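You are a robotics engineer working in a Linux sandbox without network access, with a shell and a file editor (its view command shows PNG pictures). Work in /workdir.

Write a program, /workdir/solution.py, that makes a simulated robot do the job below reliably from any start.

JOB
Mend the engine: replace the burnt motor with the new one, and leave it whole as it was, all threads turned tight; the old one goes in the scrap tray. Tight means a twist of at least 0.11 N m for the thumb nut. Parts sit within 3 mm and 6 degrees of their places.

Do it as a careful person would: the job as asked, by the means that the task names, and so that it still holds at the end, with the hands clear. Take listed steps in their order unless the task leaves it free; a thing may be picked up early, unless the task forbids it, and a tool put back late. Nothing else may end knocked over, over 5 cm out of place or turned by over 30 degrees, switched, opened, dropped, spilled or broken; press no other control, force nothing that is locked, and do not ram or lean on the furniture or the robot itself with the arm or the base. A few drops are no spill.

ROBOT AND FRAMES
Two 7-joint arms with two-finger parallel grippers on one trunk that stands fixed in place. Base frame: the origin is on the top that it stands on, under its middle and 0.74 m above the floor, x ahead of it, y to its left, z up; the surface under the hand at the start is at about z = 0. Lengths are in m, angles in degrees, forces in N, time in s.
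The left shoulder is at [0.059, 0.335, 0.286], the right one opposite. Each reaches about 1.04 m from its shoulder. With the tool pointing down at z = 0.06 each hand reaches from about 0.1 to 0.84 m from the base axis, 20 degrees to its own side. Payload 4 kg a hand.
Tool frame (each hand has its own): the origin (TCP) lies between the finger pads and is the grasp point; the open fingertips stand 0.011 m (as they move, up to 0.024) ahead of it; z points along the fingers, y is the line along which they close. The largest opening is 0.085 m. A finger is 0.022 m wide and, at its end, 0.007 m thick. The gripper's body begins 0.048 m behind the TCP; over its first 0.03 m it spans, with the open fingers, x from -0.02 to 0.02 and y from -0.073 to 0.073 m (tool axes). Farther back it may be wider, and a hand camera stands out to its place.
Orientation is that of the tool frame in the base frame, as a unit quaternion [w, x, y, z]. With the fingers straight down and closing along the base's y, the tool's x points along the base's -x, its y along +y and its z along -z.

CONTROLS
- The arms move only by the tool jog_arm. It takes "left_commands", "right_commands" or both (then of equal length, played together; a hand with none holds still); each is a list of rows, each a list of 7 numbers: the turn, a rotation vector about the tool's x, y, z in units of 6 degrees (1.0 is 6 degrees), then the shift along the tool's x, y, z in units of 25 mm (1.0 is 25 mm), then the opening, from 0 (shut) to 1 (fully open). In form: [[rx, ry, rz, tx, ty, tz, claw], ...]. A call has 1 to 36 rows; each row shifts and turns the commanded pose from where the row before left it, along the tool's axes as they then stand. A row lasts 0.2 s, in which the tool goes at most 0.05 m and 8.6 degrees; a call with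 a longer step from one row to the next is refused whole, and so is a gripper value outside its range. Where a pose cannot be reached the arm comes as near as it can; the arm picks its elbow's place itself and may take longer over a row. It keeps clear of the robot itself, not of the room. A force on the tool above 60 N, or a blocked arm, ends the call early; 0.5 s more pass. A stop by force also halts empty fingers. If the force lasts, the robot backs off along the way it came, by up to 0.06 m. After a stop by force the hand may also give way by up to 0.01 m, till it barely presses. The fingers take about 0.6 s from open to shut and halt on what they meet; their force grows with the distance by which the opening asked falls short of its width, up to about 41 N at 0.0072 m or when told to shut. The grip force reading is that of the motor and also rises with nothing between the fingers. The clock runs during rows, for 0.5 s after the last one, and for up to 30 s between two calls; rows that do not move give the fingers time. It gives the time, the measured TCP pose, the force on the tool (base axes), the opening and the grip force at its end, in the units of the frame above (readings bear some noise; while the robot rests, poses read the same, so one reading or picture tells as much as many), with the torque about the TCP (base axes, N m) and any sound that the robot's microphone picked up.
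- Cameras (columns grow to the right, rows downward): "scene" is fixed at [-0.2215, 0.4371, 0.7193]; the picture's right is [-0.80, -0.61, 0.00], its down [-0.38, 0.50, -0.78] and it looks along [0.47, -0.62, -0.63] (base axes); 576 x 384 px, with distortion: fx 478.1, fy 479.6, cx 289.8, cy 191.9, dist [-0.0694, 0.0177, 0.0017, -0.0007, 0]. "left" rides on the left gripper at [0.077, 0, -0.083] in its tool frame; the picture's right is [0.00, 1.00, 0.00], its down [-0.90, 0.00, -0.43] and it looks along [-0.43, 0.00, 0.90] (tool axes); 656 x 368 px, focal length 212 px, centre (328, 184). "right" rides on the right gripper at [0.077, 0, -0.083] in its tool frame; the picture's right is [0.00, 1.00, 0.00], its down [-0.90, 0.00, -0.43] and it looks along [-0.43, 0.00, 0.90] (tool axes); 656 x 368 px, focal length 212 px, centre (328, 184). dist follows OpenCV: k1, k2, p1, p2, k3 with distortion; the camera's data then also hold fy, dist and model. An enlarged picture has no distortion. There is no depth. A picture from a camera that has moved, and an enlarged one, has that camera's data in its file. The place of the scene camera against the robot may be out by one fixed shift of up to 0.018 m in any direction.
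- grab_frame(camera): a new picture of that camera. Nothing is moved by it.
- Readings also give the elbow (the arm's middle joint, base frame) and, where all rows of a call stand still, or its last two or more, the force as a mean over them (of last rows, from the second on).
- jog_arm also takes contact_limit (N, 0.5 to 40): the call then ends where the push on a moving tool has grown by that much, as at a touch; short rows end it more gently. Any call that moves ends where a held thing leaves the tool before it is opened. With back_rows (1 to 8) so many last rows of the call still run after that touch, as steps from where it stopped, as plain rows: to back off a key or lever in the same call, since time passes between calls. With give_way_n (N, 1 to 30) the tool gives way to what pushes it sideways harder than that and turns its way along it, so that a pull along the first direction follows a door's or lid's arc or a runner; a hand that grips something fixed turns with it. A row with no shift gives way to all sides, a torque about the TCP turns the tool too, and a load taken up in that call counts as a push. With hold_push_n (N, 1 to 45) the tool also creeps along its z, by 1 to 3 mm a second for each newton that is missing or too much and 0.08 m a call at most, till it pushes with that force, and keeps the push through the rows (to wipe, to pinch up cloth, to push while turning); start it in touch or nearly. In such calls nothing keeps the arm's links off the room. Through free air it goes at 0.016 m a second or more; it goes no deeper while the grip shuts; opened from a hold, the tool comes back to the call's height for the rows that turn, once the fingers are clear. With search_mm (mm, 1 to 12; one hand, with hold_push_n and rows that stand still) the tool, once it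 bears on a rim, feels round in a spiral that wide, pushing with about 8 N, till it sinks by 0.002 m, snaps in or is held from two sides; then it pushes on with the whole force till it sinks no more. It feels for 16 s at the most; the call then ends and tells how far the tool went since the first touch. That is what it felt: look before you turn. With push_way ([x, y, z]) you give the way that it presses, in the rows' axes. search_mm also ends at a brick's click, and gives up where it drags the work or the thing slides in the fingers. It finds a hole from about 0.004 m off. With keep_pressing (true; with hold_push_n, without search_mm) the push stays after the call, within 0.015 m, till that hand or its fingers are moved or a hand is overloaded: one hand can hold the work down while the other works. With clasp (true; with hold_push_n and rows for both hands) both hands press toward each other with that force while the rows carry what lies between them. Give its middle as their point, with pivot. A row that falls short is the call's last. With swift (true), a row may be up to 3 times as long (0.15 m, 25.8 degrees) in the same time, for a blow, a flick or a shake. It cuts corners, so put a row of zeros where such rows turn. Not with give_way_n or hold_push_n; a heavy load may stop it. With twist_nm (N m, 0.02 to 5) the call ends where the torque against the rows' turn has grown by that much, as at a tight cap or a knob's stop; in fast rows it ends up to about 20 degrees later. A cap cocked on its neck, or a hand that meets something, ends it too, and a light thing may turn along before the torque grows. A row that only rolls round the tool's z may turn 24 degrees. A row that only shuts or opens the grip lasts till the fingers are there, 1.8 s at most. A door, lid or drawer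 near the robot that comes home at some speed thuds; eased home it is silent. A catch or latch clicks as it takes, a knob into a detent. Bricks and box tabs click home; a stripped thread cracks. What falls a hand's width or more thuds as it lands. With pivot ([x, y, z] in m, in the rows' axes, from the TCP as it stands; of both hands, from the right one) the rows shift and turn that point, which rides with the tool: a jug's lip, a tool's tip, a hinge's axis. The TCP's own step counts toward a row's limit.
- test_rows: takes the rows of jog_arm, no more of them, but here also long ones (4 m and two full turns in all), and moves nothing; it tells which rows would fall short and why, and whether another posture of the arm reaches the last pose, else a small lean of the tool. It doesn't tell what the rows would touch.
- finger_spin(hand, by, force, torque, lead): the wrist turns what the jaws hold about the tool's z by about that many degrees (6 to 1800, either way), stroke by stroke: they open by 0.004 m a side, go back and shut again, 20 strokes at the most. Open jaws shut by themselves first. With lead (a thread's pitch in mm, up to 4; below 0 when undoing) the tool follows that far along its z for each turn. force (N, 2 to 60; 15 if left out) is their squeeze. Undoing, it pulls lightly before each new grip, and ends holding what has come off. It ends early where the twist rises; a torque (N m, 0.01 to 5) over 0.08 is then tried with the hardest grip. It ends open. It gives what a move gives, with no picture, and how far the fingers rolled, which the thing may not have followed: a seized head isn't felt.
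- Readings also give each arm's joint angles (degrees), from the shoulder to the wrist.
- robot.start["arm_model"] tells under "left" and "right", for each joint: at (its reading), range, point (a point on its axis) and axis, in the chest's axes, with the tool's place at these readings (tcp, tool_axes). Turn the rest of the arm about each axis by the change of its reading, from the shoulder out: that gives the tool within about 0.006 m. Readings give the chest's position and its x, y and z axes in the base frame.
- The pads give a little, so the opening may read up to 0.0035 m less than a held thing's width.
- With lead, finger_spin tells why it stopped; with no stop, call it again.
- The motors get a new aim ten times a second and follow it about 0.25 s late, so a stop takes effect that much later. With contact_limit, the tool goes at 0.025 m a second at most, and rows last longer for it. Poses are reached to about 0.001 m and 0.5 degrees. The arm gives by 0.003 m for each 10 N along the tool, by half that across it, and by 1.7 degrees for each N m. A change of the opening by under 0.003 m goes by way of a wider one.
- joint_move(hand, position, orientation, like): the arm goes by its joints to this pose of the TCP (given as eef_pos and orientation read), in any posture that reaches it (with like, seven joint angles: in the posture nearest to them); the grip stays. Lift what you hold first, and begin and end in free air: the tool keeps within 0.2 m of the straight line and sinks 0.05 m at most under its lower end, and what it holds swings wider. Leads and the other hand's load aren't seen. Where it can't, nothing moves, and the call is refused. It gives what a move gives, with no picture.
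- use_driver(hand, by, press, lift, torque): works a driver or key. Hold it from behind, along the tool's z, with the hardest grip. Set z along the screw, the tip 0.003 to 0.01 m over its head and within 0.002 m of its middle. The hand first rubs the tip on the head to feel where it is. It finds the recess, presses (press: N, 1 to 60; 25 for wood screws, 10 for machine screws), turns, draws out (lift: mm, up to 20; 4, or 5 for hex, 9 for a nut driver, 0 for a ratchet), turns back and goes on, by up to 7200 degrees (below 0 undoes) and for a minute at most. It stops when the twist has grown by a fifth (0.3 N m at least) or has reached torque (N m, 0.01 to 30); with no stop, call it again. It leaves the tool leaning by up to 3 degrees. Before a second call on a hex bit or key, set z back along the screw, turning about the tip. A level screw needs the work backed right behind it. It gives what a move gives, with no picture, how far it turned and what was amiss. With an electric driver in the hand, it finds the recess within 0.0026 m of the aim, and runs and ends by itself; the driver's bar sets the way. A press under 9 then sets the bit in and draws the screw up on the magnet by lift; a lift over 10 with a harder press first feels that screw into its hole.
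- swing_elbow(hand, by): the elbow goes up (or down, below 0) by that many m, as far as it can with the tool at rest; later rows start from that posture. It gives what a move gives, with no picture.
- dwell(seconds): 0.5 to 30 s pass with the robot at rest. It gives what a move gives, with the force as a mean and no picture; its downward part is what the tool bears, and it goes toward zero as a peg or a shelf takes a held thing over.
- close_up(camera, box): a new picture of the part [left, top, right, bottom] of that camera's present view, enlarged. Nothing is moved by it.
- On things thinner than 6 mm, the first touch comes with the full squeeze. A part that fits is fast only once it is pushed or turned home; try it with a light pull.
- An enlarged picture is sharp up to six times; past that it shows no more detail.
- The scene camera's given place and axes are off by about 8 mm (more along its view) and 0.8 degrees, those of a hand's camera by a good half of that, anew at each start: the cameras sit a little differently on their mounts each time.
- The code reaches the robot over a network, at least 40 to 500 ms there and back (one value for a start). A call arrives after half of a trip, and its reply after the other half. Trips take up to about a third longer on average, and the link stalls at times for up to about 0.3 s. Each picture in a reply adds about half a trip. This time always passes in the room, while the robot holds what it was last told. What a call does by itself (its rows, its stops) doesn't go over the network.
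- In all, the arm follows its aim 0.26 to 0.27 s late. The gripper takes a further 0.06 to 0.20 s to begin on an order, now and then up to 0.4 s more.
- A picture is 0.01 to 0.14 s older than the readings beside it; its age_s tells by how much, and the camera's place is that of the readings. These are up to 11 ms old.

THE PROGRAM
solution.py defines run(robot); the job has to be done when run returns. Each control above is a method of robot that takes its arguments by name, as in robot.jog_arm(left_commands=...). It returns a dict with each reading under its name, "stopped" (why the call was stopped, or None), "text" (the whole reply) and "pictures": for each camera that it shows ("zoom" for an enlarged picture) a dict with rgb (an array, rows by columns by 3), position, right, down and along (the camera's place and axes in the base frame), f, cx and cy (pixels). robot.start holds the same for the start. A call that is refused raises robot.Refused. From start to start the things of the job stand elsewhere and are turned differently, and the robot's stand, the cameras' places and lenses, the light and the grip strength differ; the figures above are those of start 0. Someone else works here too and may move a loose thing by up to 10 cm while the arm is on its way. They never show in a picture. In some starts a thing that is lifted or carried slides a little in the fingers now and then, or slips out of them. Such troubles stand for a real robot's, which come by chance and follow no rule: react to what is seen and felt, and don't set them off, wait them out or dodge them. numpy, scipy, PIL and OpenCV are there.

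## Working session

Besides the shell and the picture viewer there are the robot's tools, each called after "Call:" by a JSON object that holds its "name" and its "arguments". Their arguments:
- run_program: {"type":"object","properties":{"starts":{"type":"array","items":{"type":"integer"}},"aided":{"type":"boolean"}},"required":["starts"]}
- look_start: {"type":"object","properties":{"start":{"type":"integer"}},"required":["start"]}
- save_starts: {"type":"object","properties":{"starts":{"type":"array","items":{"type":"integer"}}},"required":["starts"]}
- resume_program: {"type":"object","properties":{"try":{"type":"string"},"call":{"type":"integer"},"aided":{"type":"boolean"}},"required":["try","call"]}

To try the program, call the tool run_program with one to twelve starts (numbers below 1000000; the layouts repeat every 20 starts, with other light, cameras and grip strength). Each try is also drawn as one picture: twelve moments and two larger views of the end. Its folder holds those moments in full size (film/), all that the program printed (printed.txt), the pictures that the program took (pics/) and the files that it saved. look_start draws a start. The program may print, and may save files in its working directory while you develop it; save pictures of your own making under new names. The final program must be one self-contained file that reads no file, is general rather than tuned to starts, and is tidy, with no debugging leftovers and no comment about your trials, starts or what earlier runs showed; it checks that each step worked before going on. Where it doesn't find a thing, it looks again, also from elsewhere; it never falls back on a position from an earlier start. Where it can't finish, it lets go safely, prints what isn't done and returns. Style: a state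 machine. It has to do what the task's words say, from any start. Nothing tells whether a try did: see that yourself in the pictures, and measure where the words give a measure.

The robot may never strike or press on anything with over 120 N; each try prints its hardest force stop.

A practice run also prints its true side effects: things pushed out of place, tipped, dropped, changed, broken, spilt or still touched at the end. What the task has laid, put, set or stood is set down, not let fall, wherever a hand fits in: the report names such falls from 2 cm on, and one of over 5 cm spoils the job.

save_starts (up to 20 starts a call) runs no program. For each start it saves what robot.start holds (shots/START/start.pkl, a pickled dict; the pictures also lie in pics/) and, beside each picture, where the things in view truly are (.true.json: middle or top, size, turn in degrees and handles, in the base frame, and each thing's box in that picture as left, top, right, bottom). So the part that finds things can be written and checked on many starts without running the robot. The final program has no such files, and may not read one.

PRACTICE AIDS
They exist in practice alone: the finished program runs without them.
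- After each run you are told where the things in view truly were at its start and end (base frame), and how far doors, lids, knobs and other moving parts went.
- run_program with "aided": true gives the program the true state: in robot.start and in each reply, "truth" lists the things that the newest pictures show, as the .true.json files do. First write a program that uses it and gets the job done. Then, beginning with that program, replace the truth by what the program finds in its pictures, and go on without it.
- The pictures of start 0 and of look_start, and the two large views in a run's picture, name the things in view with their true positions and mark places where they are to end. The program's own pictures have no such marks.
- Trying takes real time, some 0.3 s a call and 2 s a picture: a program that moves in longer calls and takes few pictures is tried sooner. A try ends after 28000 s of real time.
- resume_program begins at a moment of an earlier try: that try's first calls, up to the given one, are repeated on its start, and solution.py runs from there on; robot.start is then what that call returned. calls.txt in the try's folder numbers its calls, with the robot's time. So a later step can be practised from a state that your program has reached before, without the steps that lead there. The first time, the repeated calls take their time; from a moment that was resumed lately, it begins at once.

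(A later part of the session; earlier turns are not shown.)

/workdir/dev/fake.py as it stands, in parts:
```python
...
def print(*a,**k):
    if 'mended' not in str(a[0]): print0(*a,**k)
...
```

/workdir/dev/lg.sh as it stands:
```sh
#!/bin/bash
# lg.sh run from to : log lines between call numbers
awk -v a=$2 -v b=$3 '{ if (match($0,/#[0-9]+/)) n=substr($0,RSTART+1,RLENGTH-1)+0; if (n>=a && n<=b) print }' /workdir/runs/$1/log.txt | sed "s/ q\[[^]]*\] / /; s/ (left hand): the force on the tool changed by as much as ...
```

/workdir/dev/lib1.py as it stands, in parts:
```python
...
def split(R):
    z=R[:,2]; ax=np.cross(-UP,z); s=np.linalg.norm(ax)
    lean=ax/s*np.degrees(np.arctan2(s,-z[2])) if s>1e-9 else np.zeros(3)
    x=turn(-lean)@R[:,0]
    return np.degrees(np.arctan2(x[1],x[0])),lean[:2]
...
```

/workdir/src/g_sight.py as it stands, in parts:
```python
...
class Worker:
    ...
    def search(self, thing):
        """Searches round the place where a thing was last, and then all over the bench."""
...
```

Call:
{"name": "run_program", "arguments": {"starts": [290,293,245,287,267,214,217,212,268,241,238,260], "aided": false}}

```text
start 290: the program ran to its end; ended at 1011 s after 528 calls; force stops 0; side effects: none; picture: runs/031_start290/film.png
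truly, at the start (base frame, m): new motor middle [0.303, 0.145, 0.013], turned 76.0 degrees; engine body middle [0.18, 0.052, 0.085], turned -90.0 degrees; thumb nut middle [0.18, 0.067, 0.114], turned -90.0 degrees; thumb nut middle [0.18, -0.029, 0.114], turned -90.0 degrees; scrap tray inside top [0.18, -0.13, 0.013], turned -90.0 degrees; engine leaflet middle [0.448, 0.033, 0.133], turned -87.0 degrees; scrap tray middle [0.18, -0.13, 0.019], turned -90.0 degrees; engine chassis middle [0.18, 0.05, 0.062], turned -90.0 degrees; service board middle [0.18, 0.05, 0.011], turned -90.0 degrees; blue plug middle [0.426, -0.455, 0.007], turned -90.0 degrees
truly, at the end (base frame, m): engine body middle [0.18, 0.055, 0.085], turned -90.0 degrees; thumb nut middle [0.18, 0.07, 0.114], turned -148.0 degrees; thumb nut middle [0.18, -0.026, 0.114], turned -155.0 degrees; burnt motor middle [0.179, -0.131, 0.026], turned -90.0 degrees; scrap tray inside top [0.181, -0.13, 0.013], turned -90.0 degrees; scrap tray middle [0.181, -0.13, 0.019], turned -90.0 degrees; engine chassis middle [0.18, 0.053, 0.062], turned -90.0 degrees; service board middle [0.18, 0.05, 0.011], turned -90.0 degrees; blue plug middle [0.426, -0.509, 0.007], turned -90.0 degrees; blue plug middle [0.426, -0.455, 0.007], turned -90.0 degrees; purple plug middle [0.426, -0.561, 0.007], turned -90.0 degrees; blue lead middle [0.301, -0.482, 0.003]; purple plug middle [0.426, -0.615, 0.007], turned -90.0 degrees; purple lead middle [0.301, -0.588, 0.003]; green plug middle [0.426, -0.667, 0.007], turned -90.0 degrees; engine leaflet middle [0.448, 0.033, 0.133], turned -87.0 degrees

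start 293: the program ran to its end; ended at 1074 s after 569 calls; force stops 0; side effects: none; picture: runs/031_start293/film.png
truly, at the start (base frame, m): new motor middle [0.267, 0.09, 0.019], turned 154.0 degrees; engine body middle [0.18, 0.052, 0.085], turned -90.0 degrees; thumb nut middle [0.18, 0.067, 0.114], turned -90.0 degrees; thumb nut middle [0.18, -0.029, 0.114], turned -90.0 degrees; scrap tray inside top [0.18, -0.13, 0.013], turned -90.0 degrees; engine leaflet middle [0.463, 0.074, 0.133], turned -74.0 degrees; engine chassis middle [0.18, 0.05, 0.062], turned -90.0 degrees; scrap tray middle [0.18, -0.13, 0.019], turned -90.0 degrees; service board middle [0.18, 0.05, 0.011], turned -90.0 degrees; blue plug middle [0.426, -0.455, 0.007], turned -90.0 degrees
truly, at the end (base frame, m): new motor middle [0.178, 0.023, 0.056], turned -90.0 degrees; engine body middle [0.179, 0.055, 0.085], turned -90.0 degrees; thumb nut middle [0.178, 0.07, 0.114], turned -177.0 degrees; thumb nut middle [0.178, -0.026, 0.114], turned 37.0 degrees; burnt motor middle [0.18, -0.13, 0.026], turned -90.0 degrees; scrap tray inside top [0.18, -0.13, 0.013], turned -90.0 degrees; scrap tray middle [0.18, -0.13, 0.019], turned -90.0 degrees; engine chassis middle [0.178, 0.053, 0.062], turned -90.0 degrees; service board middle [0.18, 0.05, 0.011], turned -90.0 degrees; blue plug middle [0.426, -0.509, 0.007], turned -90.0 degrees; blue plug middle [0.426, -0.455, 0.007], turned -90.0 degrees; purple plug middle [0.426, -0.561, 0.007], turned -90.0 degrees; blue lead middle [0.301, -0.482, 0.003]; purple plug middle [0.426, -0.615, 0.007], turned -90.0 degrees; purple lead middle [0.301, -0.588, 0.003]; engine leaflet middle [0.463, 0.074, 0.133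], turned -74.0 degrees
truly, parts that move: door lever turns from 0 (shut) to 40 (open) degrees: -0 at the start, -0 to -0 on the way, -0 at the end

start 245: the program ran to its end; ended at 1128 s after 594 calls; force stops 0; side effects: none; picture: runs/031_start245/film.png
truly, at the start (base frame, m): new motor middle [0.192, 0.224, 0.022], turned -173.0 degrees; engine body middle [0.18, 0.002, 0.085], turned -90.0 degrees; thumb nut middle [0.18, 0.017, 0.114], turned -90.0 degrees; thumb nut middle [0.18, -0.079, 0.114], turned -90.0 degrees; engine leaflet middle [0.449, -0.035, 0.133], turned -84.0 degrees; scrap tray middle [0.18, -0.18, 0.019], turned -90.0 degrees; engine chassis middle [0.18, 0.0, 0.062], turned -90.0 degrees; service board middle [0.18, 0.0, 0.011], turned -90.0 degrees; blue plug middle [0.426, -0.505, 0.007], turned -90.0 degrees
truly, at the end (base frame, m): engine body middle [0.182, 0.006, 0.085], turned -91.0 degrees; thumb nut middle [0.181, 0.02, 0.114], turned -150.0 degrees; thumb nut middle [0.18, -0.076, 0.114], turned -153.0 degrees; burnt motor middle [0.183, -0.183, 0.026], turned -90.0 degrees; scrap tray inside top [0.181, -0.18, 0.013], turned -90.0 degrees; scrap tray middle [0.181, -0.18, 0.019], turned -90.0 degrees; engine chassis middle [0.181, 0.003, 0.062], turned -90.0 degrees; service board middle [0.181, 0.0, 0.011], turned -90.0 degrees; blue plug middle [0.426, -0.505, 0.007], turned -90.0 degrees; blue plug middle [0.426, -0.559, 0.007], turned -90.0 degrees; blue lead middle [0.301, -0.532, 0.003]; purple plug middle [0.426, -0.611, 0.007], turned -90.0 degrees; engine leaflet middle [0.449, -0.035, 0.133], turned -84.0 degrees; purple lead middle [0.301, -0.638, 0.003]; purple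 plug middle [0.426, -0.665, 0.007], turned -90.0 degrees; green plug middle [0.426, -0.717, 0.007], turned -90.0 degrees

start 287: the program ran to its end; ended at 1049 s after 555 calls; force stops 0; side effects: none; picture: runs/031_start287/film.png
truly, at the start (base frame, m): new motor middle [0.247, 0.286, 0.013], turned -49.0 degrees; engine body middle [0.18, 0.002, 0.085], turned -90.0 degrees; thumb nut middle [0.18, 0.017, 0.114], turned -90.0 degrees; thumb nut middle [0.18, -0.079, 0.114], turned -90.0 degrees; scrap tray inside top [0.18, -0.18, 0.013], turned -90.0 degrees; engine leaflet middle [0.428, 0.007, 0.133], turned -75.0 degrees; scrap tray middle [0.18, -0.18, 0.019], turned -90.0 degrees; engine chassis middle [0.18, 0.0, 0.062], turned -90.0 degrees; service board middle [0.18, 0.0, 0.011], turned -90.0 degrees; blue plug middle [0.426, -0.505, 0.007], turned -90.0 degrees
truly, at the end (base frame, m): new motor middle [0.18, -0.028, 0.056], turned -89.0 degrees; engine body middle [0.179, 0.005, 0.085], turned -89.0 degrees; thumb nut middle [0.179, 0.019, 0.114], turned -163.0 degrees; thumb nut middle [0.181, -0.077, 0.114], turned -161.0 degrees; burnt motor middle [0.182, -0.18, 0.026], turned -90.0 degrees; scrap tray inside top [0.18, -0.18, 0.013], turned -90.0 degrees; scrap tray middle [0.18, -0.18, 0.019], turned -90.0 degrees; engine chassis middle [0.179, 0.002, 0.062], turned -89.0 degrees; service board middle [0.18, 0.0, 0.011], turned -90.0 degrees; engine leaflet middle [0.428, 0.007, 0.133], turned -75.0 degrees; blue plug middle [0.426, -0.505, 0.007], turned -90.0 degrees; blue plug middle [0.426, -0.559, 0.007], turned -90.0 degrees; blue lead middle [0.301, -0.532, 0.003]; purple plug middle [0.426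, -0.611, 0.007], turned -90.0 degrees; purple lead middle [0.301, -0.638, 0.003]; purple plug middle [0.426, -0.665, 0.007], turned -90.0 degrees

start 267: the program ran to its end; ended at 1163 s after 554 calls; force stops 0; side effects: none; picture: runs/031_start267/film.png
truly, at the start (base frame, m): new motor middle [0.247, 0.286, 0.013], turned -49.0 degrees; engine body middle [0.18, 0.002, 0.085], turned -90.0 degrees; thumb nut middle [0.18, 0.017, 0.114], turned -90.0 degrees; thumb nut middle [0.18, -0.079, 0.114], turned -90.0 degrees; scrap tray inside top [0.18, -0.18, 0.013], turned -90.0 degrees; engine leaflet middle [0.428, 0.007, 0.133], turned -75.0 degrees; engine chassis middle [0.18, 0.0, 0.062], turned -90.0 degrees; scrap tray middle [0.18, -0.18, 0.019], turned -90.0 degrees; service board middle [0.18, 0.0, 0.011], turned -90.0 degrees
truly, at the end (base frame, m): new motor middle [0.179, -0.029, 0.056], turned -91.0 degrees; engine body middle [0.18, 0.004, 0.085], turned -91.0 degrees; thumb nut middle [0.18, 0.017, 0.114], turned -178.0 degrees; thumb nut middle [0.179, -0.079, 0.114], turned 178.0 degrees; burnt motor middle [0.181, -0.18, 0.026], turned -90.0 degrees; scrap tray inside top [0.18, -0.18, 0.013], turned -90.0 degrees; scrap tray middle [0.18, -0.18, 0.019], turned -90.0 degrees; engine chassis middle [0.18, 0.0, 0.062], turned -91.0 degrees; service board middle [0.18, 0.0, 0.011], turned -90.0 degrees; blue plug middle [0.426, -0.505, 0.007], turned -90.0 degrees; blue plug middle [0.426, -0.559, 0.007], turned -90.0 degrees; blue lead middle [0.301, -0.532, 0.003]; purple plug middle [0.426, -0.611, 0.007], turned -90.0 degrees; engine leaflet middle [0.428, 0.007, 0.133], turned -75.0 degrees;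 purple lead middle [0.301, -0.638, 0.003]; purple plug middle [0.426, -0.665, 0.007], turned -90.0 degrees
truly, parts that move: door lever turns from 0 (shut) to 40 (open) degrees: -0 at the start, -0 to -0 on the way, -0 at the end

start 214: the program ran to its end; ended at 1130 s after 580 calls; force stops 0; side effects: none; picture: runs/031_start214/film.png
truly, at the start (base frame, m): new motor middle [0.103, 0.188, 0.022], turned -40.0 degrees; engine body middle [0.18, 0.052, 0.085], turned -90.0 degrees; thumb nut middle [0.18, 0.067, 0.114], turned -90.0 degrees; thumb nut middle [0.18, -0.029, 0.114], turned -90.0 degrees; scrap tray inside top [0.18, -0.13, 0.013], turned -90.0 degrees; engine leaflet middle [0.473, 0.06, 0.133], turned -81.0 degrees; scrap tray middle [0.18, -0.13, 0.019], turned -90.0 degrees; engine chassis middle [0.18, 0.05, 0.062], turned -90.0 degrees; service board middle [0.18, 0.05, 0.011], turned -90.0 degrees
truly, at the end (base frame, m): engine body middle [0.177, 0.055, 0.085], turned -90.0 degrees; thumb nut middle [0.178, 0.069, 0.114], turned 164.0 degrees; thumb nut middle [0.177, -0.027, 0.114], turned 177.0 degrees; burnt motor middle [0.18, -0.132, 0.026], turned -90.0 degrees; scrap tray inside top [0.18, -0.13, 0.013], turned -90.0 degrees; scrap tray middle [0.18, -0.13, 0.019], turned -90.0 degrees; engine chassis middle [0.177, 0.052, 0.062], turned -90.0 degrees; service board middle [0.18, 0.049, 0.011], turned -90.0 degrees; blue plug middle [0.426, -0.509, 0.007], turned -90.0 degrees; blue plug middle [0.426, -0.455, 0.007], turned -90.0 degrees; purple plug middle [0.426, -0.561, 0.007], turned -90.0 degrees; blue lead middle [0.301, -0.482, 0.003]; purple plug middle [0.426, -0.615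, 0.007], turned -90.0 degrees; purple lead middle [0.301, -0.588, 0.003]; engine leaflet middle [0.473, 0.06, 0.133], turned -81.0 degrees; green plug middle [0.426, -0.667, 0.007], turned -90.0 degrees

start 217: the program ran to its end; ended at 1037 s after 585 calls; force stops 0; side effects: none; picture: runs/031_start217/film.png
truly, at the start (base frame, m): engine body middle [0.18, 0.052, 0.085], turned -90.0 degrees; thumb nut middle [0.18, 0.067, 0.114], turned -90.0 degrees; thumb nut middle [0.18, -0.029, 0.114], turned -90.0 degrees; scrap tray inside top [0.18, -0.13, 0.013], turned -90.0 degrees; engine leaflet middle [0.457, 0.082, 0.133], turned -76.0 degrees; scrap tray middle [0.18, -0.13, 0.019], turned -90.0 degrees; blue plug middle [0.426, -0.455, 0.007], turned -90.0 degrees; engine chassis middle [0.18, 0.05, 0.062], turned -90.0 degrees; service board middle [0.18, 0.05, 0.011], turned -90.0 degrees; blue plug middle [0.426, -0.509, 0.007], turned -90.0 degrees; blue lead middle [0.301, -0.482, 0.003]
truly, at the end (base frame, m): engine body middle [0.179, 0.049, 0.085], turned -90.0 degrees; thumb nut middle [0.179, 0.065, 0.114], turned -29.0 degrees; thumb nut middle [0.18, -0.031, 0.114], turned -175.0 degrees; burnt motor middle [0.181, -0.13, 0.026], turned -90.0 degrees; scrap tray inside top [0.18, -0.13, 0.013], turned -90.0 degrees; scrap tray middle [0.18, -0.13, 0.019], turned -90.0 degrees; engine chassis middle [0.179, 0.048, 0.062], turned -89.0 degrees; service board middle [0.18, 0.05, 0.011], turned -90.0 degrees; blue plug middle [0.426, -0.509, 0.007], turned -90.0 degrees; blue plug middle [0.426, -0.455, 0.007], turned -90.0 degrees; purple plug middle [0.426, -0.561, 0.007], turned -90.0 degrees; blue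 lead middle [0.301, -0.482, 0.003]; purple plug middle [0.426, -0.615, 0.007], turned -90.0 degrees; purple lead middle [0.301, -0.588, 0.003]; engine leaflet middle [0.457, 0.082, 0.133], turned -76.0 degrees; green plug middle [0.426, -0.667, 0.007], turned -90.0 degrees

start 212: the program ran to its end; ended at 955 s after 510 calls; force stops 0; side effects: none; picture: runs/031_start212/film.png
truly, at the start (base frame, m): new motor middle [0.297, -0.012, 0.013], turned -126.0 degrees; engine body middle [0.18, -0.048, 0.085], turned -90.0 degrees; thumb nut middle [0.18, -0.033, 0.114], turned -90.0 degrees; thumb nut middle [0.18, -0.129, 0.114], turned -90.0 degrees; scrap tray inside top [0.18, -0.23, 0.013], turned -90.0 degrees; engine leaflet middle [0.465, -0.019, 0.133], turned -93.0 degrees; blue plug middle [0.426, -0.555, 0.007], turned -90.0 degrees; blue plug middle [0.426, -0.609, 0.007], turned -90.0 degrees; purple plug middle [0.426, -0.661, 0.007], turned -90.0 degrees; blue lead middle [0.301, -0.582, 0.003]; purple plug middle [0.426, -0.715, 0.007], turned -90.0 degrees; green plug middle [0.426, -0.767, 0.007], turned -90.0 degrees; purple lead middle [0.301, -0.688, 0.003]
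truly, at the end (base frame, m): new motor middle [0.179, -0.079, 0.056], turned -89.0 degrees; engine body middle [0.178, -0.048, 0.085], turned -89.0 degrees; thumb nut middle [0.179, -0.032, 0.114], turned 173.0 degrees; thumb nut middle [0.18, -0.128, 0.114], turned -173.0 degrees; burnt motor middle [0.181, -0.231, 0.026], turned -90.0 degrees; scrap tray inside top [0.18, -0.23, 0.013], turned -90.0 degrees; scrap tray middle [0.18, -0.23, 0.019], turned -90.0 degrees; engine chassis middle [0.179, -0.049, 0.062], turned -89.0 degrees; service board middle [0.18, -0.05, 0.011], turned -90.0 degrees; engine leaflet middle [0.465, -0.019, 0.133], turned -93.0 degrees; blue plug middle [0.426, -0.555, 0.007], turned -90.0 degrees; blue plug middle [0.426, -0.609, 0.007], turned -90.0 degrees; blue lead middle [0.301, -0.582, 0.003]; purple plug middle [0.426, -0.661, 0.007], turned -90.0 degrees; purple lead middle [0.301, -0.688, 0.003]; purple plug middle [0.426, -0.715, 0.007], turned -90.0 degrees
truly, parts that move: door lever turns from 0 (shut) to 40 (open) degrees: -0 at the start, -0 to -0 on the way, -0 at the end

start 268: the program ran to its end; ended at 993 s after 533 calls; force stops 0; side effects: none; picture: runs/031_start268/film.png
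truly, at the start (base frame, m): new motor middle [0.092, 0.116, 0.018], turned 61.0 degrees; engine body middle [0.18, -0.048, 0.085], turned -90.0 degrees; thumb nut middle [0.18, -0.033, 0.114], turned -90.0 degrees; thumb nut middle [0.18, -0.129, 0.114], turned -90.0 degrees; scrap tray inside top [0.18, -0.23, 0.013], turned -90.0 degrees; engine leaflet middle [0.472, -0.027, 0.133], turned -91.0 degrees; blue plug middle [0.426, -0.555, 0.007], turned -90.0 degrees; blue plug middle [0.426, -0.609, 0.007], turned -90.0 degrees; blue lead middle [0.301, -0.582, 0.003]; purple plug middle [0.426, -0.661, 0.007], turned -90.0 degrees; purple lead middle [0.301, -0.688, 0.003]; purple plug middle [0.426, -0.715, 0.007], turned -90.0 degrees; scrap tray middle [0.18, -0.23, 0.019], turned -90.0 degrees; green plug middle [0.427, -0.767, 0.007], turned -90.0 degrees
truly, at the end (base frame, m): engine body middle [0.18, -0.048, 0.085], turned -91.0 degrees; thumb nut middle [0.18, -0.034, 0.114], turned 170.0 degrees; thumb nut middle [0.179, -0.13, 0.114], turned -171.0 degrees; burnt motor middle [0.18, -0.231, 0.026], turned -90.0 degrees; scrap tray inside top [0.18, -0.23, 0.013], turned -90.0 degrees; scrap tray middle [0.18, -0.23, 0.019], turned -90.0 degrees; engine chassis middle [0.18, -0.051, 0.062], turned -91.0 degrees; service board middle [0.18, -0.05, 0.011], turned -90.0 degrees; blue plug middle [0.426, -0.555, 0.007], turned -90.0 degrees; engine leaflet middle [0.472, -0.027, 0.133], turned -91.0 degrees; blue plug middle [0.426, -0.609, 0.007], turned -90.0 degrees; blue lead middle [0.301, -0.582, 0.003]; purple plug middle [0.426, -0.661, 0.007], turned -90.0 degrees; purple lead middle [0.301, -0.688, 0.003]; purple plug middle [0.426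, -0.715, 0.007], turned -90.0 degrees

start 241: the program ran to its end; ended at 1068 s after 577 calls; force stops 0; side effects: none; picture: runs/031_start241/film.png
truly, at the start (base frame, m): new motor middle [0.289, 0.201, 0.012], turned 94.0 degrees; engine body middle [0.18, 0.052, 0.085], turned -90.0 degrees; thumb nut middle [0.18, 0.067, 0.114], turned -90.0 degrees; thumb nut middle [0.18, -0.029, 0.114], turned -90.0 degrees; scrap tray inside top [0.18, -0.13, 0.013], turned -90.0 degrees; engine leaflet middle [0.44, -0.009, 0.133], turned -91.0 degrees; engine chassis middle [0.18, 0.05, 0.062], turned -90.0 degrees; scrap tray middle [0.18, -0.13, 0.019], turned -90.0 degrees; service board middle [0.18, 0.05, 0.011], turned -90.0 degrees
truly, at the end (base frame, m): new motor middle [0.179, 0.023, 0.056], turned -91.0 degrees; engine body middle [0.181, 0.054, 0.085], turned -91.0 degrees; thumb nut middle [0.18, 0.07, 0.114], turned -177.0 degrees; thumb nut middle [0.178, -0.026, 0.114], turned 179.0 degrees; burnt motor middle [0.182, -0.129, 0.026], turned -90.0 degrees; scrap tray inside top [0.18, -0.13, 0.013], turned -90.0 degrees; scrap tray middle [0.18, -0.13, 0.019], turned -90.0 degrees; engine chassis middle [0.18, 0.053, 0.062], turned -91.0 degrees; service board middle [0.18, 0.05, 0.011], turned -90.0 degrees; blue plug middle [0.426, -0.509, 0.007], turned -90.0 degrees; blue plug middle [0.426, -0.455, 0.007], turned -90.0 degrees; purple plug middle [0.426, -0.561, 0.007], turned -90.0 degrees; blue lead middle [0.301, -0.482, 0.003]; engine leaflet middle [0.44, -0.009, 0.133], turned -91.0 degrees; purple plug middle [0.426, -0.615, 0.007], turned -90.0 degrees; purple lead middle [0.301, -0.588, 0.003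]
truly, parts that move: door lever turns from 0 (shut) to 40 (open) degrees: -0 at the start, -0 to -0 on the way, -0 at the end

start 238: the program ran to its end; ended at 1183 s after 589 calls; force stops 0; side effects: none; picture: runs/031_start238/film.png
truly, at the start (base frame, m): new motor middle [0.05, 0.1, 0.013], turned -132.0 degrees; engine body middle [0.18, 0.052, 0.085], turned -90.0 degrees; thumb nut middle [0.18, 0.067, 0.114], turned -90.0 degrees; thumb nut middle [0.18, -0.029, 0.114], turned -90.0 degrees; scrap tray inside top [0.18, -0.13, 0.013], turned -90.0 degrees; engine leaflet middle [0.478, 0.1, 0.133], turned -85.0 degrees; scrap tray middle [0.18, -0.13, 0.019], turned -90.0 degrees; engine chassis middle [0.18, 0.05, 0.062], turned -90.0 degrees; service board middle [0.18, 0.05, 0.011], turned -90.0 degrees
truly, at the end (base frame, m): engine body middle [0.181, 0.052, 0.085], turned -90.0 degrees; thumb nut middle [0.181, 0.068, 0.114], turned -52.0 degrees; thumb nut middle [0.18, -0.028, 0.114], turned 31.0 degrees; burnt motor middle [0.182, -0.131, 0.026], turned -90.0 degrees; scrap tray inside top [0.181, -0.13, 0.013], turned -90.0 degrees; scrap tray middle [0.181, -0.13, 0.019], turned -90.0 degrees; engine chassis middle [0.181, 0.051, 0.062], turned -91.0 degrees; service board middle [0.181, 0.05, 0.011], turned -90.0 degrees; blue plug middle [0.426, -0.509, 0.007], turned -90.0 degrees; blue plug middle [0.426, -0.455, 0.007], turned -90.0 degrees; purple plug middle [0.426, -0.561, 0.007], turned -90.0 degrees; blue lead middle [0.301, -0.482, 0.003]; purple plug middle [0.426, -0.615, 0.007], turned -90.0 degrees; purple lead middle [0.301, -0.588, 0.003]; green plug middle [0.426, -0.667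, 0.007], turned -90.0 degrees; green lead middle [0.301, -0.694, 0.003]

start 260: the program ran to its end; ended at 1087 s after 574 calls; force stops 0; side effects: none; picture: runs/031_start260/film.png
truly, at the start (base frame, m): new motor middle [0.271, 0.145, 0.018], turned 155.0 degrees; engine body middle [0.18, 0.052, 0.085], turned -90.0 degrees; thumb nut middle [0.18, 0.067, 0.114], turned -90.0 degrees; thumb nut middle [0.18, -0.029, 0.114], turned -90.0 degrees; scrap tray inside top [0.18, -0.13, 0.013], turned -90.0 degrees; engine leaflet middle [0.442, -0.003, 0.133], turned -84.0 degrees; engine chassis middle [0.18, 0.05, 0.062], turned -90.0 degrees; service board middle [0.18, 0.05, 0.011], turned -90.0 degrees; scrap tray middle [0.18, -0.13, 0.019], turned -90.0 degrees
truly, at the end (base frame, m): new motor middle [0.179, 0.022, 0.056], turned -90.0 degrees; engine body middle [0.178, 0.053, 0.085], turned -89.0 degrees; thumb nut middle [0.179, 0.069, 0.114], turned -150.0 degrees; thumb nut middle [0.179, -0.027, 0.114], turned -149.0 degrees; burnt motor middle [0.181, -0.131, 0.026], turned -90.0 degrees; scrap tray inside top [0.18, -0.13, 0.013], turned -90.0 degrees; scrap tray middle [0.18, -0.13, 0.019], turned -90.0 degrees; engine chassis middle [0.179, 0.052, 0.062], turned -90.0 degrees; engine leaflet middle [0.442, -0.003, 0.133], turned -84.0 degrees; service board middle [0.18, 0.05, 0.011], turned -90.0 degrees; blue plug middle [0.426, -0.509, 0.007], turned -90.0 degrees; blue plug middle [0.426, -0.455, 0.007], turned -90.0 degrees; purple plug middle [0.426, -0.561, 0.007], turned -90.0 degrees; blue lead middle [0.301, -0.482, 0.003]; purple plug middle [0.426, -0.615, 0.007], turned -90.0 degrees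; purple lead middle [0.301, -0.588, 0.003]
```

```bash
cd /workdir; python3 dev/brief.py 031; grep -h "spin" runs/031*/log.txt | cut -c1-330 | head -4; grep -c "rose to the torque" runs/031*/log.txt; cat runs/031_start290/printed.txt
```

```text
031_start212 sw sw sw [MENDED #491] END 955.0  

031_start214 sw sw sw sw sw sw sw sw [MENDED #559] END 1129.7  

031_start217 sw sw sw sw sw sw sw sw [MENDED #564] END 1037.0  

031_start238 sw sw sw sw sw sw JM sw sw sw [MENDED #571] END 1183.2  

031_start241 sw sw sw sw sw sw [PICK, ballast block: the hand did not rise (stopped in row 10: the held thi #209] sw sw sw [MENDED #559] END 1068.1  

031_start245 sw sw [LAY, new motor: X (stopped in row 8: the held thing left the tool; the comm #245] sw [FIT, ballast block: it does not go down to its seat #358] sw sw [MENDED #576] END 1127.7  

031_start260 sw sw sw [PICK, new motor: the fingers did not close on it #234] sw sw sw sw sw [MENDED #554] END 1086.7  

031_start267 sw sw sw sw sw [MENDED #536] END 1163.1  

031_start268 sw sw [MENDED #513] END 992.5  

031_start287 sw sw sw JM sw sw sw [MENDED #537] END 1048.9  

031_start290 sw sw sw [MENDED #510] END 1011.2  

031_start293 sw sw sw sw sw sw JM sw sw [MENDED #551] END 1074.2  

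    #421 786.1 spin ['fingers rolled: 1.0', 'strokes: 2', 'stopped: the twist at the wrist rose to the torque asked for'] [0.18, -0.0323, 0.1317] 0.0322
    #481 931.5 spin ['fingers rolled: 11.0', 'strokes: 2', 'stopped: the twist at the wrist rose to the torque asked for'] [0.1795, -0.128, 0.1324] 0.0325
    #474 934.5 spin ['fingers rolled: 17.0', 'strokes: 2', 'stopped: the twist at the wrist rose to the torque asked for'] [0.1774, 0.069, 0.1317] 0.0331
    #548 1104.3 spin ['fingers rolled: 2.0', 'strokes: 2', 'stopped: the twist at the wrist rose to the torque asked for'] [0.1777, -0.0274, 0.1317] 0.0321
runs/031_start212/log.txt:2
runs/031_start214/log.txt:2
runs/031_start217/log.txt:2
runs/031_start238/log.txt:2
runs/031_start241/log.txt:2
runs/031_start245/log.txt:2
runs/031_start260/log.txt:2
runs/031_start267/log.txt:2
runs/031_start268/log.txt:2
runs/031_start287/log.txt:2
runs/031_start290/log.txt:2
runs/031_start293/log.txt:2
```

View /workdir/runs/031_start290/film.png

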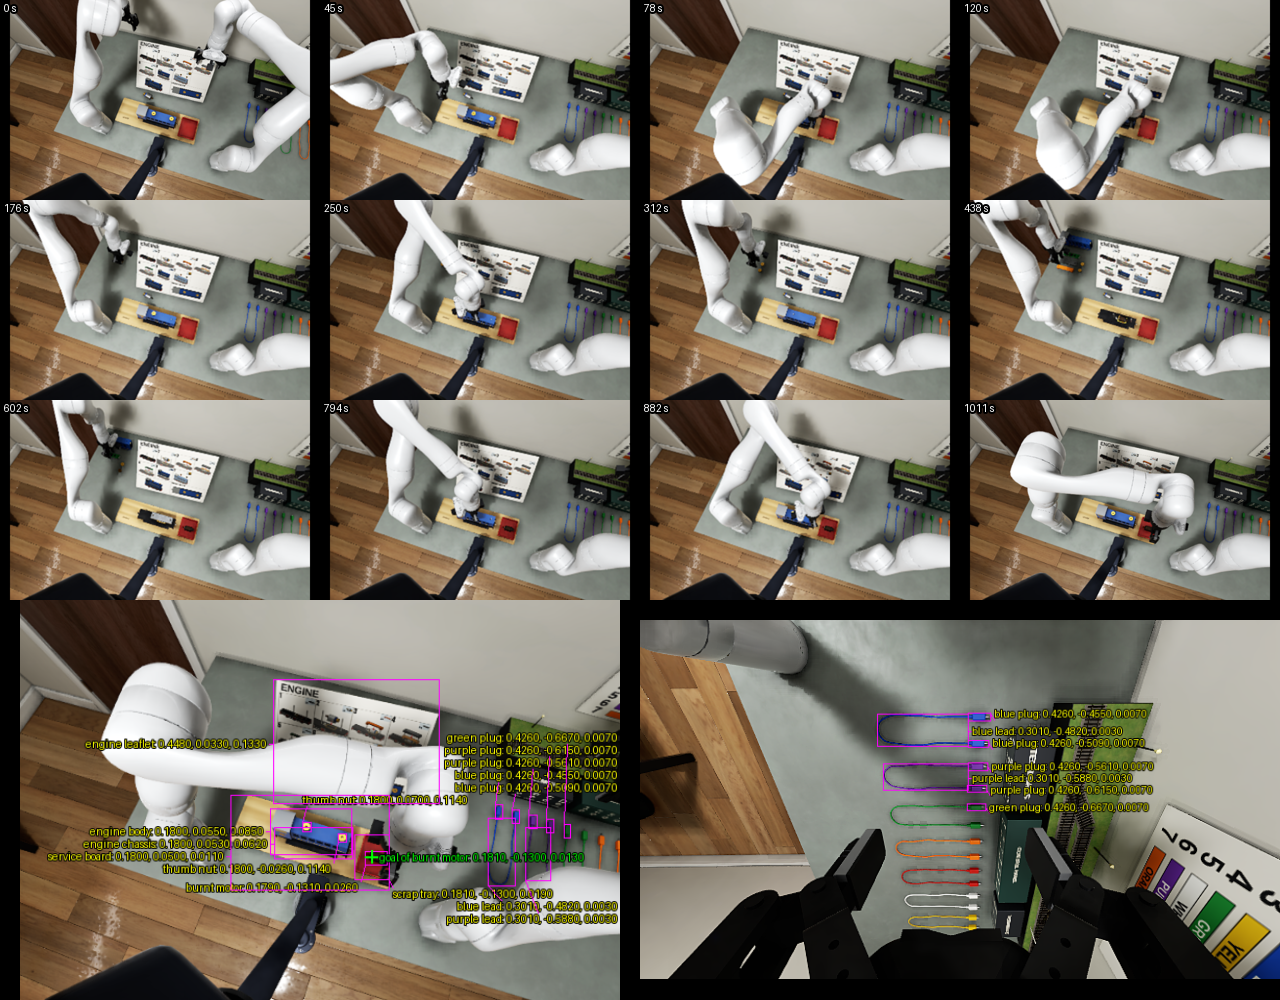

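```bash
cd /workdir && for d in runs/031*; do echo -n "${d#runs/031_} "; grep -h "CAL\|confirm chassis" $d/log.txt | python3 -c "
import sys,re,numpy as np
o=[]
for l in sys.stdin:
    if 'CAL' in l: m=re.search(r'engine \[(.*?)\]',l); e=np.array(m[1].split(),float)+(0,31)
    else: m=re.search(r'\] \[([^\]]*)\] yaw',l); v=np.array(m[1].split(),float)[:2]-e; o.append('%.1f/%.1f'%tuple(v))
print(e,' '.join(o))"; done; dev/lg.sh 031_start245 356 372 170; dev/lg.sh 031_start260 232 243 170
```

```text
start212 [179.9 -50.1] -1.3/-0.4 -1.3/-0.6 -1.0/0.4 -0.6/-0.0 -0.6/-0.1 -0.8/-0.2 -1.1/0.8 -1.4/0.3
start214 [179.3  50.2] -0.9/2.3 -0.8/2.3 -1.0/-0.2 -1.0/-0.4 -1.7/-1.1 -1.8/0.6 -2.5/1.6 -2.8/1.8
start217 [179.9  49.6] -0.6/0.0 -0.7/-0.2 -0.8/-0.3 -0.8/-0.4 -0.8/-0.3 -0.3/-0.7 -0.5/-0.8 -0.9/-2.2
start238 [180.4  49.9] 1.2/0.3 1.3/0.1 1.0/0.1 1.0/0.1 1.0/0.0 1.1/-0.3 1.3/1.0 1.2/1.5
start241 [180.5  50.4] 0.3/1.4 -0.9/2.0 -0.8/1.9 -1.0/1.8 -1.0/2.0 -1.1/2.0 -0.2/3.1 -0.4/3.3
start245 [180.6   0.2] 0.3/0.7 0.0/0.6 -2.1/3.3 -2.0/2.9 -0.3/1.9 -0.3/1.9 0.2/2.4 0.8/3.0 0.9/3.7
start260 [179.7  49.9] -1.1/0.0 -1.0/-0.1 -1.0/-0.3 -1.2/-0.3 -1.0/-0.4 -1.3/0.5 -0.6/1.6 -0.8/1.9
start267 [180.2  -0.3] 0.3/-0.4 0.2/-0.7 0.1/-0.5 -0.4/0.2 -0.5/-0.1 -0.5/0.0 -0.3/0.9 -0.1/0.6
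start268 [179.7 -50.2] -1.1/-0.1 -1.0/-0.2 -1.0/0.0 -1.1/-0.3 -1.2/-0.2 -1.1/-0.4 -1.8/-0.4 -1.2/-0.8
start287 [ 1.803e+02 -1.000e-01] -0.1/0.5 -1.6/0.3 -1.7/0.2 -2.0/-0.2 -1.9/-0.2 -1.1/1.1 -1.2/1.9 -0.7/2.8
start290 [180.6  50.1] 0.1/0.8 -1.1/3.1 -1.0/2.8 -1.2/2.7 -1.1/2.7 -0.4/1.8 -0.1/2.4 0.3/2.9
start293 [179.9  50.6] 0.1/3.3 -0.8/2.7 -0.9/3.0 -0.8/3.0 -0.9/2.8 -1.3/1.7 -2.4/2.8 -2.2/2.3
 #356 633.5 l 1r w0 at [464.6 428. 25.6] [-89.8 0.1 -0.1] f[0.2, 0.5, 0.7] tz0.05 o33.7 
 #357 634.7 l 3r w0 {cl: 7} at [464.5 428. 40.4] [-90. 0.1 0.1] f[-0.8, -0.5, -2.4] tz-0.03 o33.7 
 FIT seatings ballast block pics [358] n 1 marks [0.58] [464.8 428.3 20.9] yaw -89.9 tilt 0.1
 FIT seatings ballast block pics [358] n 1431 marks [0.63, 0.63, 0.63] [465.2 428.1 21.5] yaw -90.0 tilt 0.2
 HELD ballast block stayed True ready True | was [464.5 427.9 20.9] yaw -90.0 tilt 0.1 | now [465.2 428.1 21.5] yaw 
 HOLD 0.034 True [ 0.2 -0.7 24.9] [-0. -0. 0.2]
FIT ballast block #358 t 634.7
 #360 639.4 l 17r w0 at [177. -27.3 155.1] [-90.3 -0.2 0.3] f[-0.6, 1.0, -2.7] tz0.03 o33.7 
 FIT seatings ballast block pics [361] n 1 marks [0.81] [177.6 -27.1 136.2] yaw -90.3 tilt 0.5
 FIT seatings ballast block pics [361] n 1431 marks [0.81, 0.81, 0.81] [177.6 -27.1 136. ] yaw -90.3 tilt 0.4
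 HELD ballast block stayed True ready True | was [177.6 -27.3 136.2] yaw -90.3 tilt 0.5 | now [177.6 -27.1 136.2] yaw 
 #362 641.1 l 3r w0 {cl: 5} at [177.9 -28.4 144.7] [-90.3 -0.2 0.2] f[0.8, 0.9, -1.8] tz0.01 o33.7 
 #363 643.0 l 17r w0 {cl: 5} at [178.1 -28.1 132.9] [-90.8 0.1 -0.1] f[-0.4, -0.1, -3.5] tz-0.01 o33.7 stop 6 C
 #364 647.9 l 2r w0 {hp: 8, 'search_mm': 3} at [177.9 -27.4 104.5] [-90.6 -0.8 0. ] f[0.5, -0.1, -1.9] tz-0.01 o33.7 stop 2 : it sank and bears again, or is held from two
 #365 648.9 l 3r w0 {cl: 5} at [177.9 -27.7 104.5] [-90.6 -0.9 -0.1] f[0.1, 0.1, -2.4] tz-0.01 o33.7 stop 2 C
 #366 666.1 l 2r w0 {hp: 8, 'search_mm': 3} at [178.1 -28.5 103.7] [-89. -1. -0.] f[1.0, 6.3, 6.7] tz-0.09 o33.7 
 #367 667.2 l 3r w0 {cl: 5} at [177.9 -28.5 103.9] [-88.9 -0.9 0.1] f[0.4, 2.6, -1.1] tz0.03 o33.7 stop 2 C
 #368 684.2 l 2r w0 {hp: 8, 'search_mm': 3} at [178. -29.1 103.4] [-88.4 -0.9 0.1] f[-1.3, 4.5, 6.2] tz-0.3 o33.7 
 #369 685.3 l 3r w0 {cl: 5} at [178. -29.1 103.5] [-88.4 -0.8 -0. ] f[2.1, 2.6, -1.6] tz-0.01 o33.7 stop 3 C
 #370 702.5 l 2r w0 {hp: 8, 'search_mm': 3} at [178.2 -28.3 102.9] [-88.2 -1.3 0.1] f[-3.3, -0.4, 7.5] tz-0.22 o33.7 
!! FIT, ballast block: it does not go down to its seat
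RECOVER ballast block #370 t 702.5
 #371 703.3 l 1r w0 at [178.2 -28.3 102.9] [-88.2 -1.3 0.1] f[-4.7, -0.1, 7.2] tz-0.2 o33.7 
 #372 706.2 l 11r w0 {cl: 7} at [179.5 -26.9 154. ] [-88.4 -1. -0.2] f[0.3, 0.2, -3.0] tz0.0 o33.7 
FIT ballast block #372 t 706.2
 #233 462.6 l 3r w85 at [131.7 20. 193. ] [-90.2 0.5 -0.3] f[0.0, 0.2, 1.3] tz-0.02 o84.9 
 FIT confirm chassis pics [230, 234] n 76 marks [0.8, 0.8, 0.8] [178.6 49.9 62.1] yaw -89.0 tilt 0.0
PICK new motor #234 t 462.6
 #237 467.9 l 16r w40 at [268.9 142.9 120.5] [-205. -0.7 -0.3] f[0.2, 0.1, 0.0] tz0.04 o39.8 
 #238 468.8 l 1r w40 at [268.6 147. 122.8] [-204.4 -0.2 -0.9] f[-0.5, 0.5, 0.0] tz0.02 o39.8 
 FIT confirm new motor pics [239] n 328 marks [0.64, 0.63, 0.63] [272. 144.9 18. ] yaw 156.5 tilt 14.2
 #240 473.7 l 18r w40 {cl: 6} at [271.4 145.9 38.7] [-203.4 -0.6 -0.7] f[0.4, -0.5, 0.5] tz-0.02 o39.8 
 #241 474.6 l 1r w40 at [271.3 144.7 37.9] [-203.3 -0.6 -0.7] f[0.7, -0.1, -0.4] tz-0.05 o39.8 
 #242 475.9 l 1r w0 at [271.2 144.7 37.9] [-203.4 -0.6 -0.7] f[-0.9, 0.4, 0.0] tz-0.01 o0.0 
 #243 477.2 l 1r w40 at [271.2 144.7 37.8] [-203.4 -0.6 -0.7] f[-0.3, -0.9, 0.7] tz0.0 o40.2 
!! PICK, new motor: the fingers did not close on it
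RECOVER new motor #243 t 477.2
```

```bash
cd /workdir && dev/lg.sh 031_start245 300 353 150 | grep -v " l 1r\|seatings" | head -60;  dev/lg.sh 031_start245 372 392 150 | grep -v seatings; dev/lg.sh 031_start260 244 262 150 | grep "FIT\|^[A-Z]"
```

```text
 #301 557.0 l 16r w0 {cl: 5} at [179.3 -30.5 85.4] [-89.8 -1.5 -0.1] f[-0.5, -0.4, -0.7] tz0.0 o23.9 
 #306 561.8 l 5r w0 {cl: 5} at [180.3 -30.6 78.2] [-89.7 -1.2 0.2] f[-0.1, 0.3, -0.8] tz0.02 o23.9 stop 5 C
 #307 579.4 l 2r w0 {hp: 8, 'search_mm': 3} at [177.5 -26.5 74.7] [-89.7 -1.9 0.3] f[-1.7, -4.9, 8.8] tz0.01 o23.9 
MEASURE new motor #308 t 580.8
 #309 582.6 l 6r w40 {cl: 7} at [177.4 -21.5 100.1] [-89. -1.2 0.2] f[-0.4, 0.0, -0.4] tz-0.01 o40.0 
 #313 585.4 l 3r w85 at [130.3 -29.2 194.5] [-90.2 0. -0. ] f[-0.5, 0.2, 0.6] tz0.01 o85.0 
 #317 587.0 l 3r w85 at [229.9 -29.3 192.3] [-90.2 0.1 0.1] f[1.0, -0.2, 0.0] tz0.01 o85.0 
 FIT confirm chassis pics [314, 318] n 76 marks [0.7, 0.7, 0.7] [178.5 3.5 62.7] yaw -90.5 tilt 0.1
 FIT confirm new motor pics [314, 318] n 76 marks [0.58, 0.58, 0.19] [178.3 -26.2 56.8] yaw -89.7 tilt 0.9
PICK clamp #318 t 587.0
 #321 592.1 l 15r w40 at [410. 429.4 114.5] [-90.2 -0.1 -0.1] f[-0.6, 0.2, -0.4] tz-0.01 o40.2 
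 FIT confirm clamp pics [322] n 328 marks [0.93, 0.93, 0.93] [409.5 431.2 7.7] yaw -90.0 tilt 0.1
 #323 596.3 l 17r w40 {cl: 6} at [410.6 430.2 32.4] [-89.7 0. -0. ] f[0.2, 0.0, -0.5] tz-0.01 o40.2 
 #327 600.1 l 3r w0 {cl: 7} at [410. 431.7 46. ] [-90.2 -0.4 0.2] f[0.3, 0.3, -0.4] tz0.01 o23.9 
 HELD clamp stayed True ready True | was [409.9 431.5 23. ] yaw -90.2 tilt 0.5 | now [410.6 431.7 22.7] yaw 
 HOLD 0.024 True [-0.1 -0.7 30.8] [ 0.2 -0.1 -0.5]
FIT clamp #328 t 600.1
 #330 604.8 l 16r w0 at [178.5 -28.4 159.9] [-90.3 -0.4 0.2] f[0.1, 0.8, 0.0] tz0.0 o23.9 
 HELD clamp stayed True ready True | was [179.1 -28.4 136.6] yaw -90.5 tilt 0.2 | now [179.3 -28.4 136.6] yaw 
 #332 606.1 l 2r w0 {cl: 5} at [178.1 -27.3 150.4] [-90.2 -0.8 -0.2] f[0.5, 0.1, -0.3] tz-0.04 o23.9 
 #337 614.6 l 22r w0 {cl: 5} at [177.8 -28.1 89.7] [-90.5 -0.6 0.1] f[-0.2, -0.3, 0.1] tz-0.01 o23.9 stop 22 C
MEASURE clamp #338 t 615.6
 #339 617.0 l 4r w40 {cl: 7} at [177.4 -27.2 109.3] [-90.5 -0.6 0.1] f[0.1, 0.1, -0.4] tz0.01 o40.0 
 #342 618.6 l 3r w85 at [128.7 -26. 193.9] [-90.3 0. 0.2] f[-0.2, 0.5, 0.1] tz-0.01 o85.3 
 #346 620.2 l 3r w85 at [228.1 -26.7 192.9] [-89.8 -0. 0.2] f[0.0, -0.3, 0.9] tz0.0 o85.3 
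 FIT confirm chassis pics [343, 347] n 76 marks [0.62, 0.62, 0.62] [178.6 3.1 62.7] yaw -90.4 tilt 0.3
 FIT confirm clamp pics [343, 347] n 76 marks [0.83, 0.83, 0.5] [178.4 -29.1 68.2] yaw -90.7 tilt 0.3
PICK ballast block #347 t 620.2
 #350 625.0 l 15r w50 at [466.7 426.8 113. ] [-90. 0. -0.2] f[1.1, 0.2, -0.3] tz0.01 o49.9 
 FIT confirm ballast block pics [352] n 328 marks [0.81, 0.81, 0.81] [464.8 427.9 6.1] yaw -89.9 tilt 0.1
 #353 630.2 l 17r w50 {cl: 6} at [464.3 428. 23.4] [-90. 0.4 0.2] f[0.4, 0.2, 0.1] tz0.02 o49.9 
 #372 706.2 l 11r w0 {cl: 7} at [179.5 -26.9 154. ] [-88.4 -1. -0.2] f[0.3, 0.2, -3.0] tz0.0 o33.7 
FIT ballast block #372 t 706.2
 #374 707.0 l 1r w0 at [177.4 -27.8 153.6] [-90.6 0.2 0.3] f[-0.5, -1.0, -3.1] tz-0.01 o33.7 
 HELD ballast block stayed False ready True | was [178. -27.5 134.7] yaw -90.6 tilt 0.3 | now [178. -27.3 130.9] yaw 
FIT ballast block #375 t 707.0
 #376 708.3 l 2r w0 {cl: 7} at [178.2 -26.7 164. ] [-90.8 0. 0.3] f[0.8, 0.6, -1.7] tz0.01 o33.7 
 #378 709.2 l 1r w0 at [178. -27.8 158. ] [-89.8 -2.1 0.2] f[0.4, 1.0, -2.5] tz0.02 o33.7 
 HELD ballast block stayed True ready True | was [178.7 -28.2 135.3] yaw -90.3 tilt 0.1 | now [178.7 -28.6 135.3] yaw 
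 #380 710.5 l 2r w0 {cl: 5} at [176.9 -27.3 148.2] [-89.8 -2.7 0.1] f[0.4, -0.6, -3.2] tz0.05 o33.7 
 #381 711.2 l 1r w0 at [176.8 -27.6 148.3] [-90.3 -2.4 0.5] f[-0.6, -0.5, -2.9] tz-0.02 o33.7 
 #382 712.0 l 1r w0 at [178.3 -26.4 149.1] [-89.8 -2.3 -0.2] f[-0.9, 0.5, -1.4] tz-0.04 o33.7 
 #383 712.8 l 1r w0 at [177.4 -27.5 148.2] [-90.2 -2.4 0.5] f[0.4, -0.2, -3.5] tz0.0 o33.7 
 #384 713.6 l 1r w0 at [177.5 -27.4 148.2] [-90.2 -2.4 0.5] f[0.1, -0.4, -2.5] tz0.0 o33.7 
 #385 714.9 l 17r w0 {cl: 5} at [177.9 -27.6 143.2] [-90.3 -2.4 0.5] f[0.9, 0.9, -3.0] tz-0.01 o33.7 stop 4 C
 #386 719.1 l 2r w0 {hp: 8, 'search_mm': 3} at [178.4 -25.9 136.3] [-90.9 -4.5 0.1] f[0.0, -0.1, -3.6] tz0.01 o33.7 stop 2 : it sank and bears again, 
 #387 720.2 l 13r w0 {cl: 5} at [178.6 -25.9 136. ] [-90.9 -4.5 -0. ] f[0.1, 0.8, -3.3] tz0.01 o33.7 stop 2 C
 #388 727.1 l 2r w0 {hp: 8, 'search_mm': 3} at [179.4 -28.9 103.6] [-90.3 0.9 -0.1] f[0.0, 0.3, -1.6] tz-0.02 o33.7 stop 2 : it sank and bears again, 
 #389 728.1 l 1r w50 at [179.5 -29.1 103.7] [-90.3 0.8 -0.2] f[0.4, 0.3, -0.6] tz0.02 o49.7 
MEASURE ballast block #389 t 728.1
 #390 729.5 l 4r w50 {cl: 7} at [178.9 -29.5 123. ] [-90.3 0.8 -0.2] f[0.7, -0.7, -0.2] tz-0.01 o49.7 
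FIND new motor #245 t 482.3
 FIT locate new motor pics [249] n 728124 marks [0.51, 0.4, 0.37, 0.36] [294.4 64.1 12. ] yaw 109.6 tilt 90.1
 FIT locate new motor pics [249] n 25 marks [0.13, 0.1] [179.5 22. 52.4] yaw -89.0 tilt 6.6
 FIT locate new motor pics [253, 257] n 13724 marks [0.65, 0.65, 0.48, 0.43] [294.3 64.5 12. ] yaw 109.4 tilt 92.9
PICK new motor #257 t 502.0
 FIT confirm new motor pics [261] n 328 marks [0.63, 0.63, 0.63] [294.2 64.6 11.8] yaw 110.0 tilt 90.5
```

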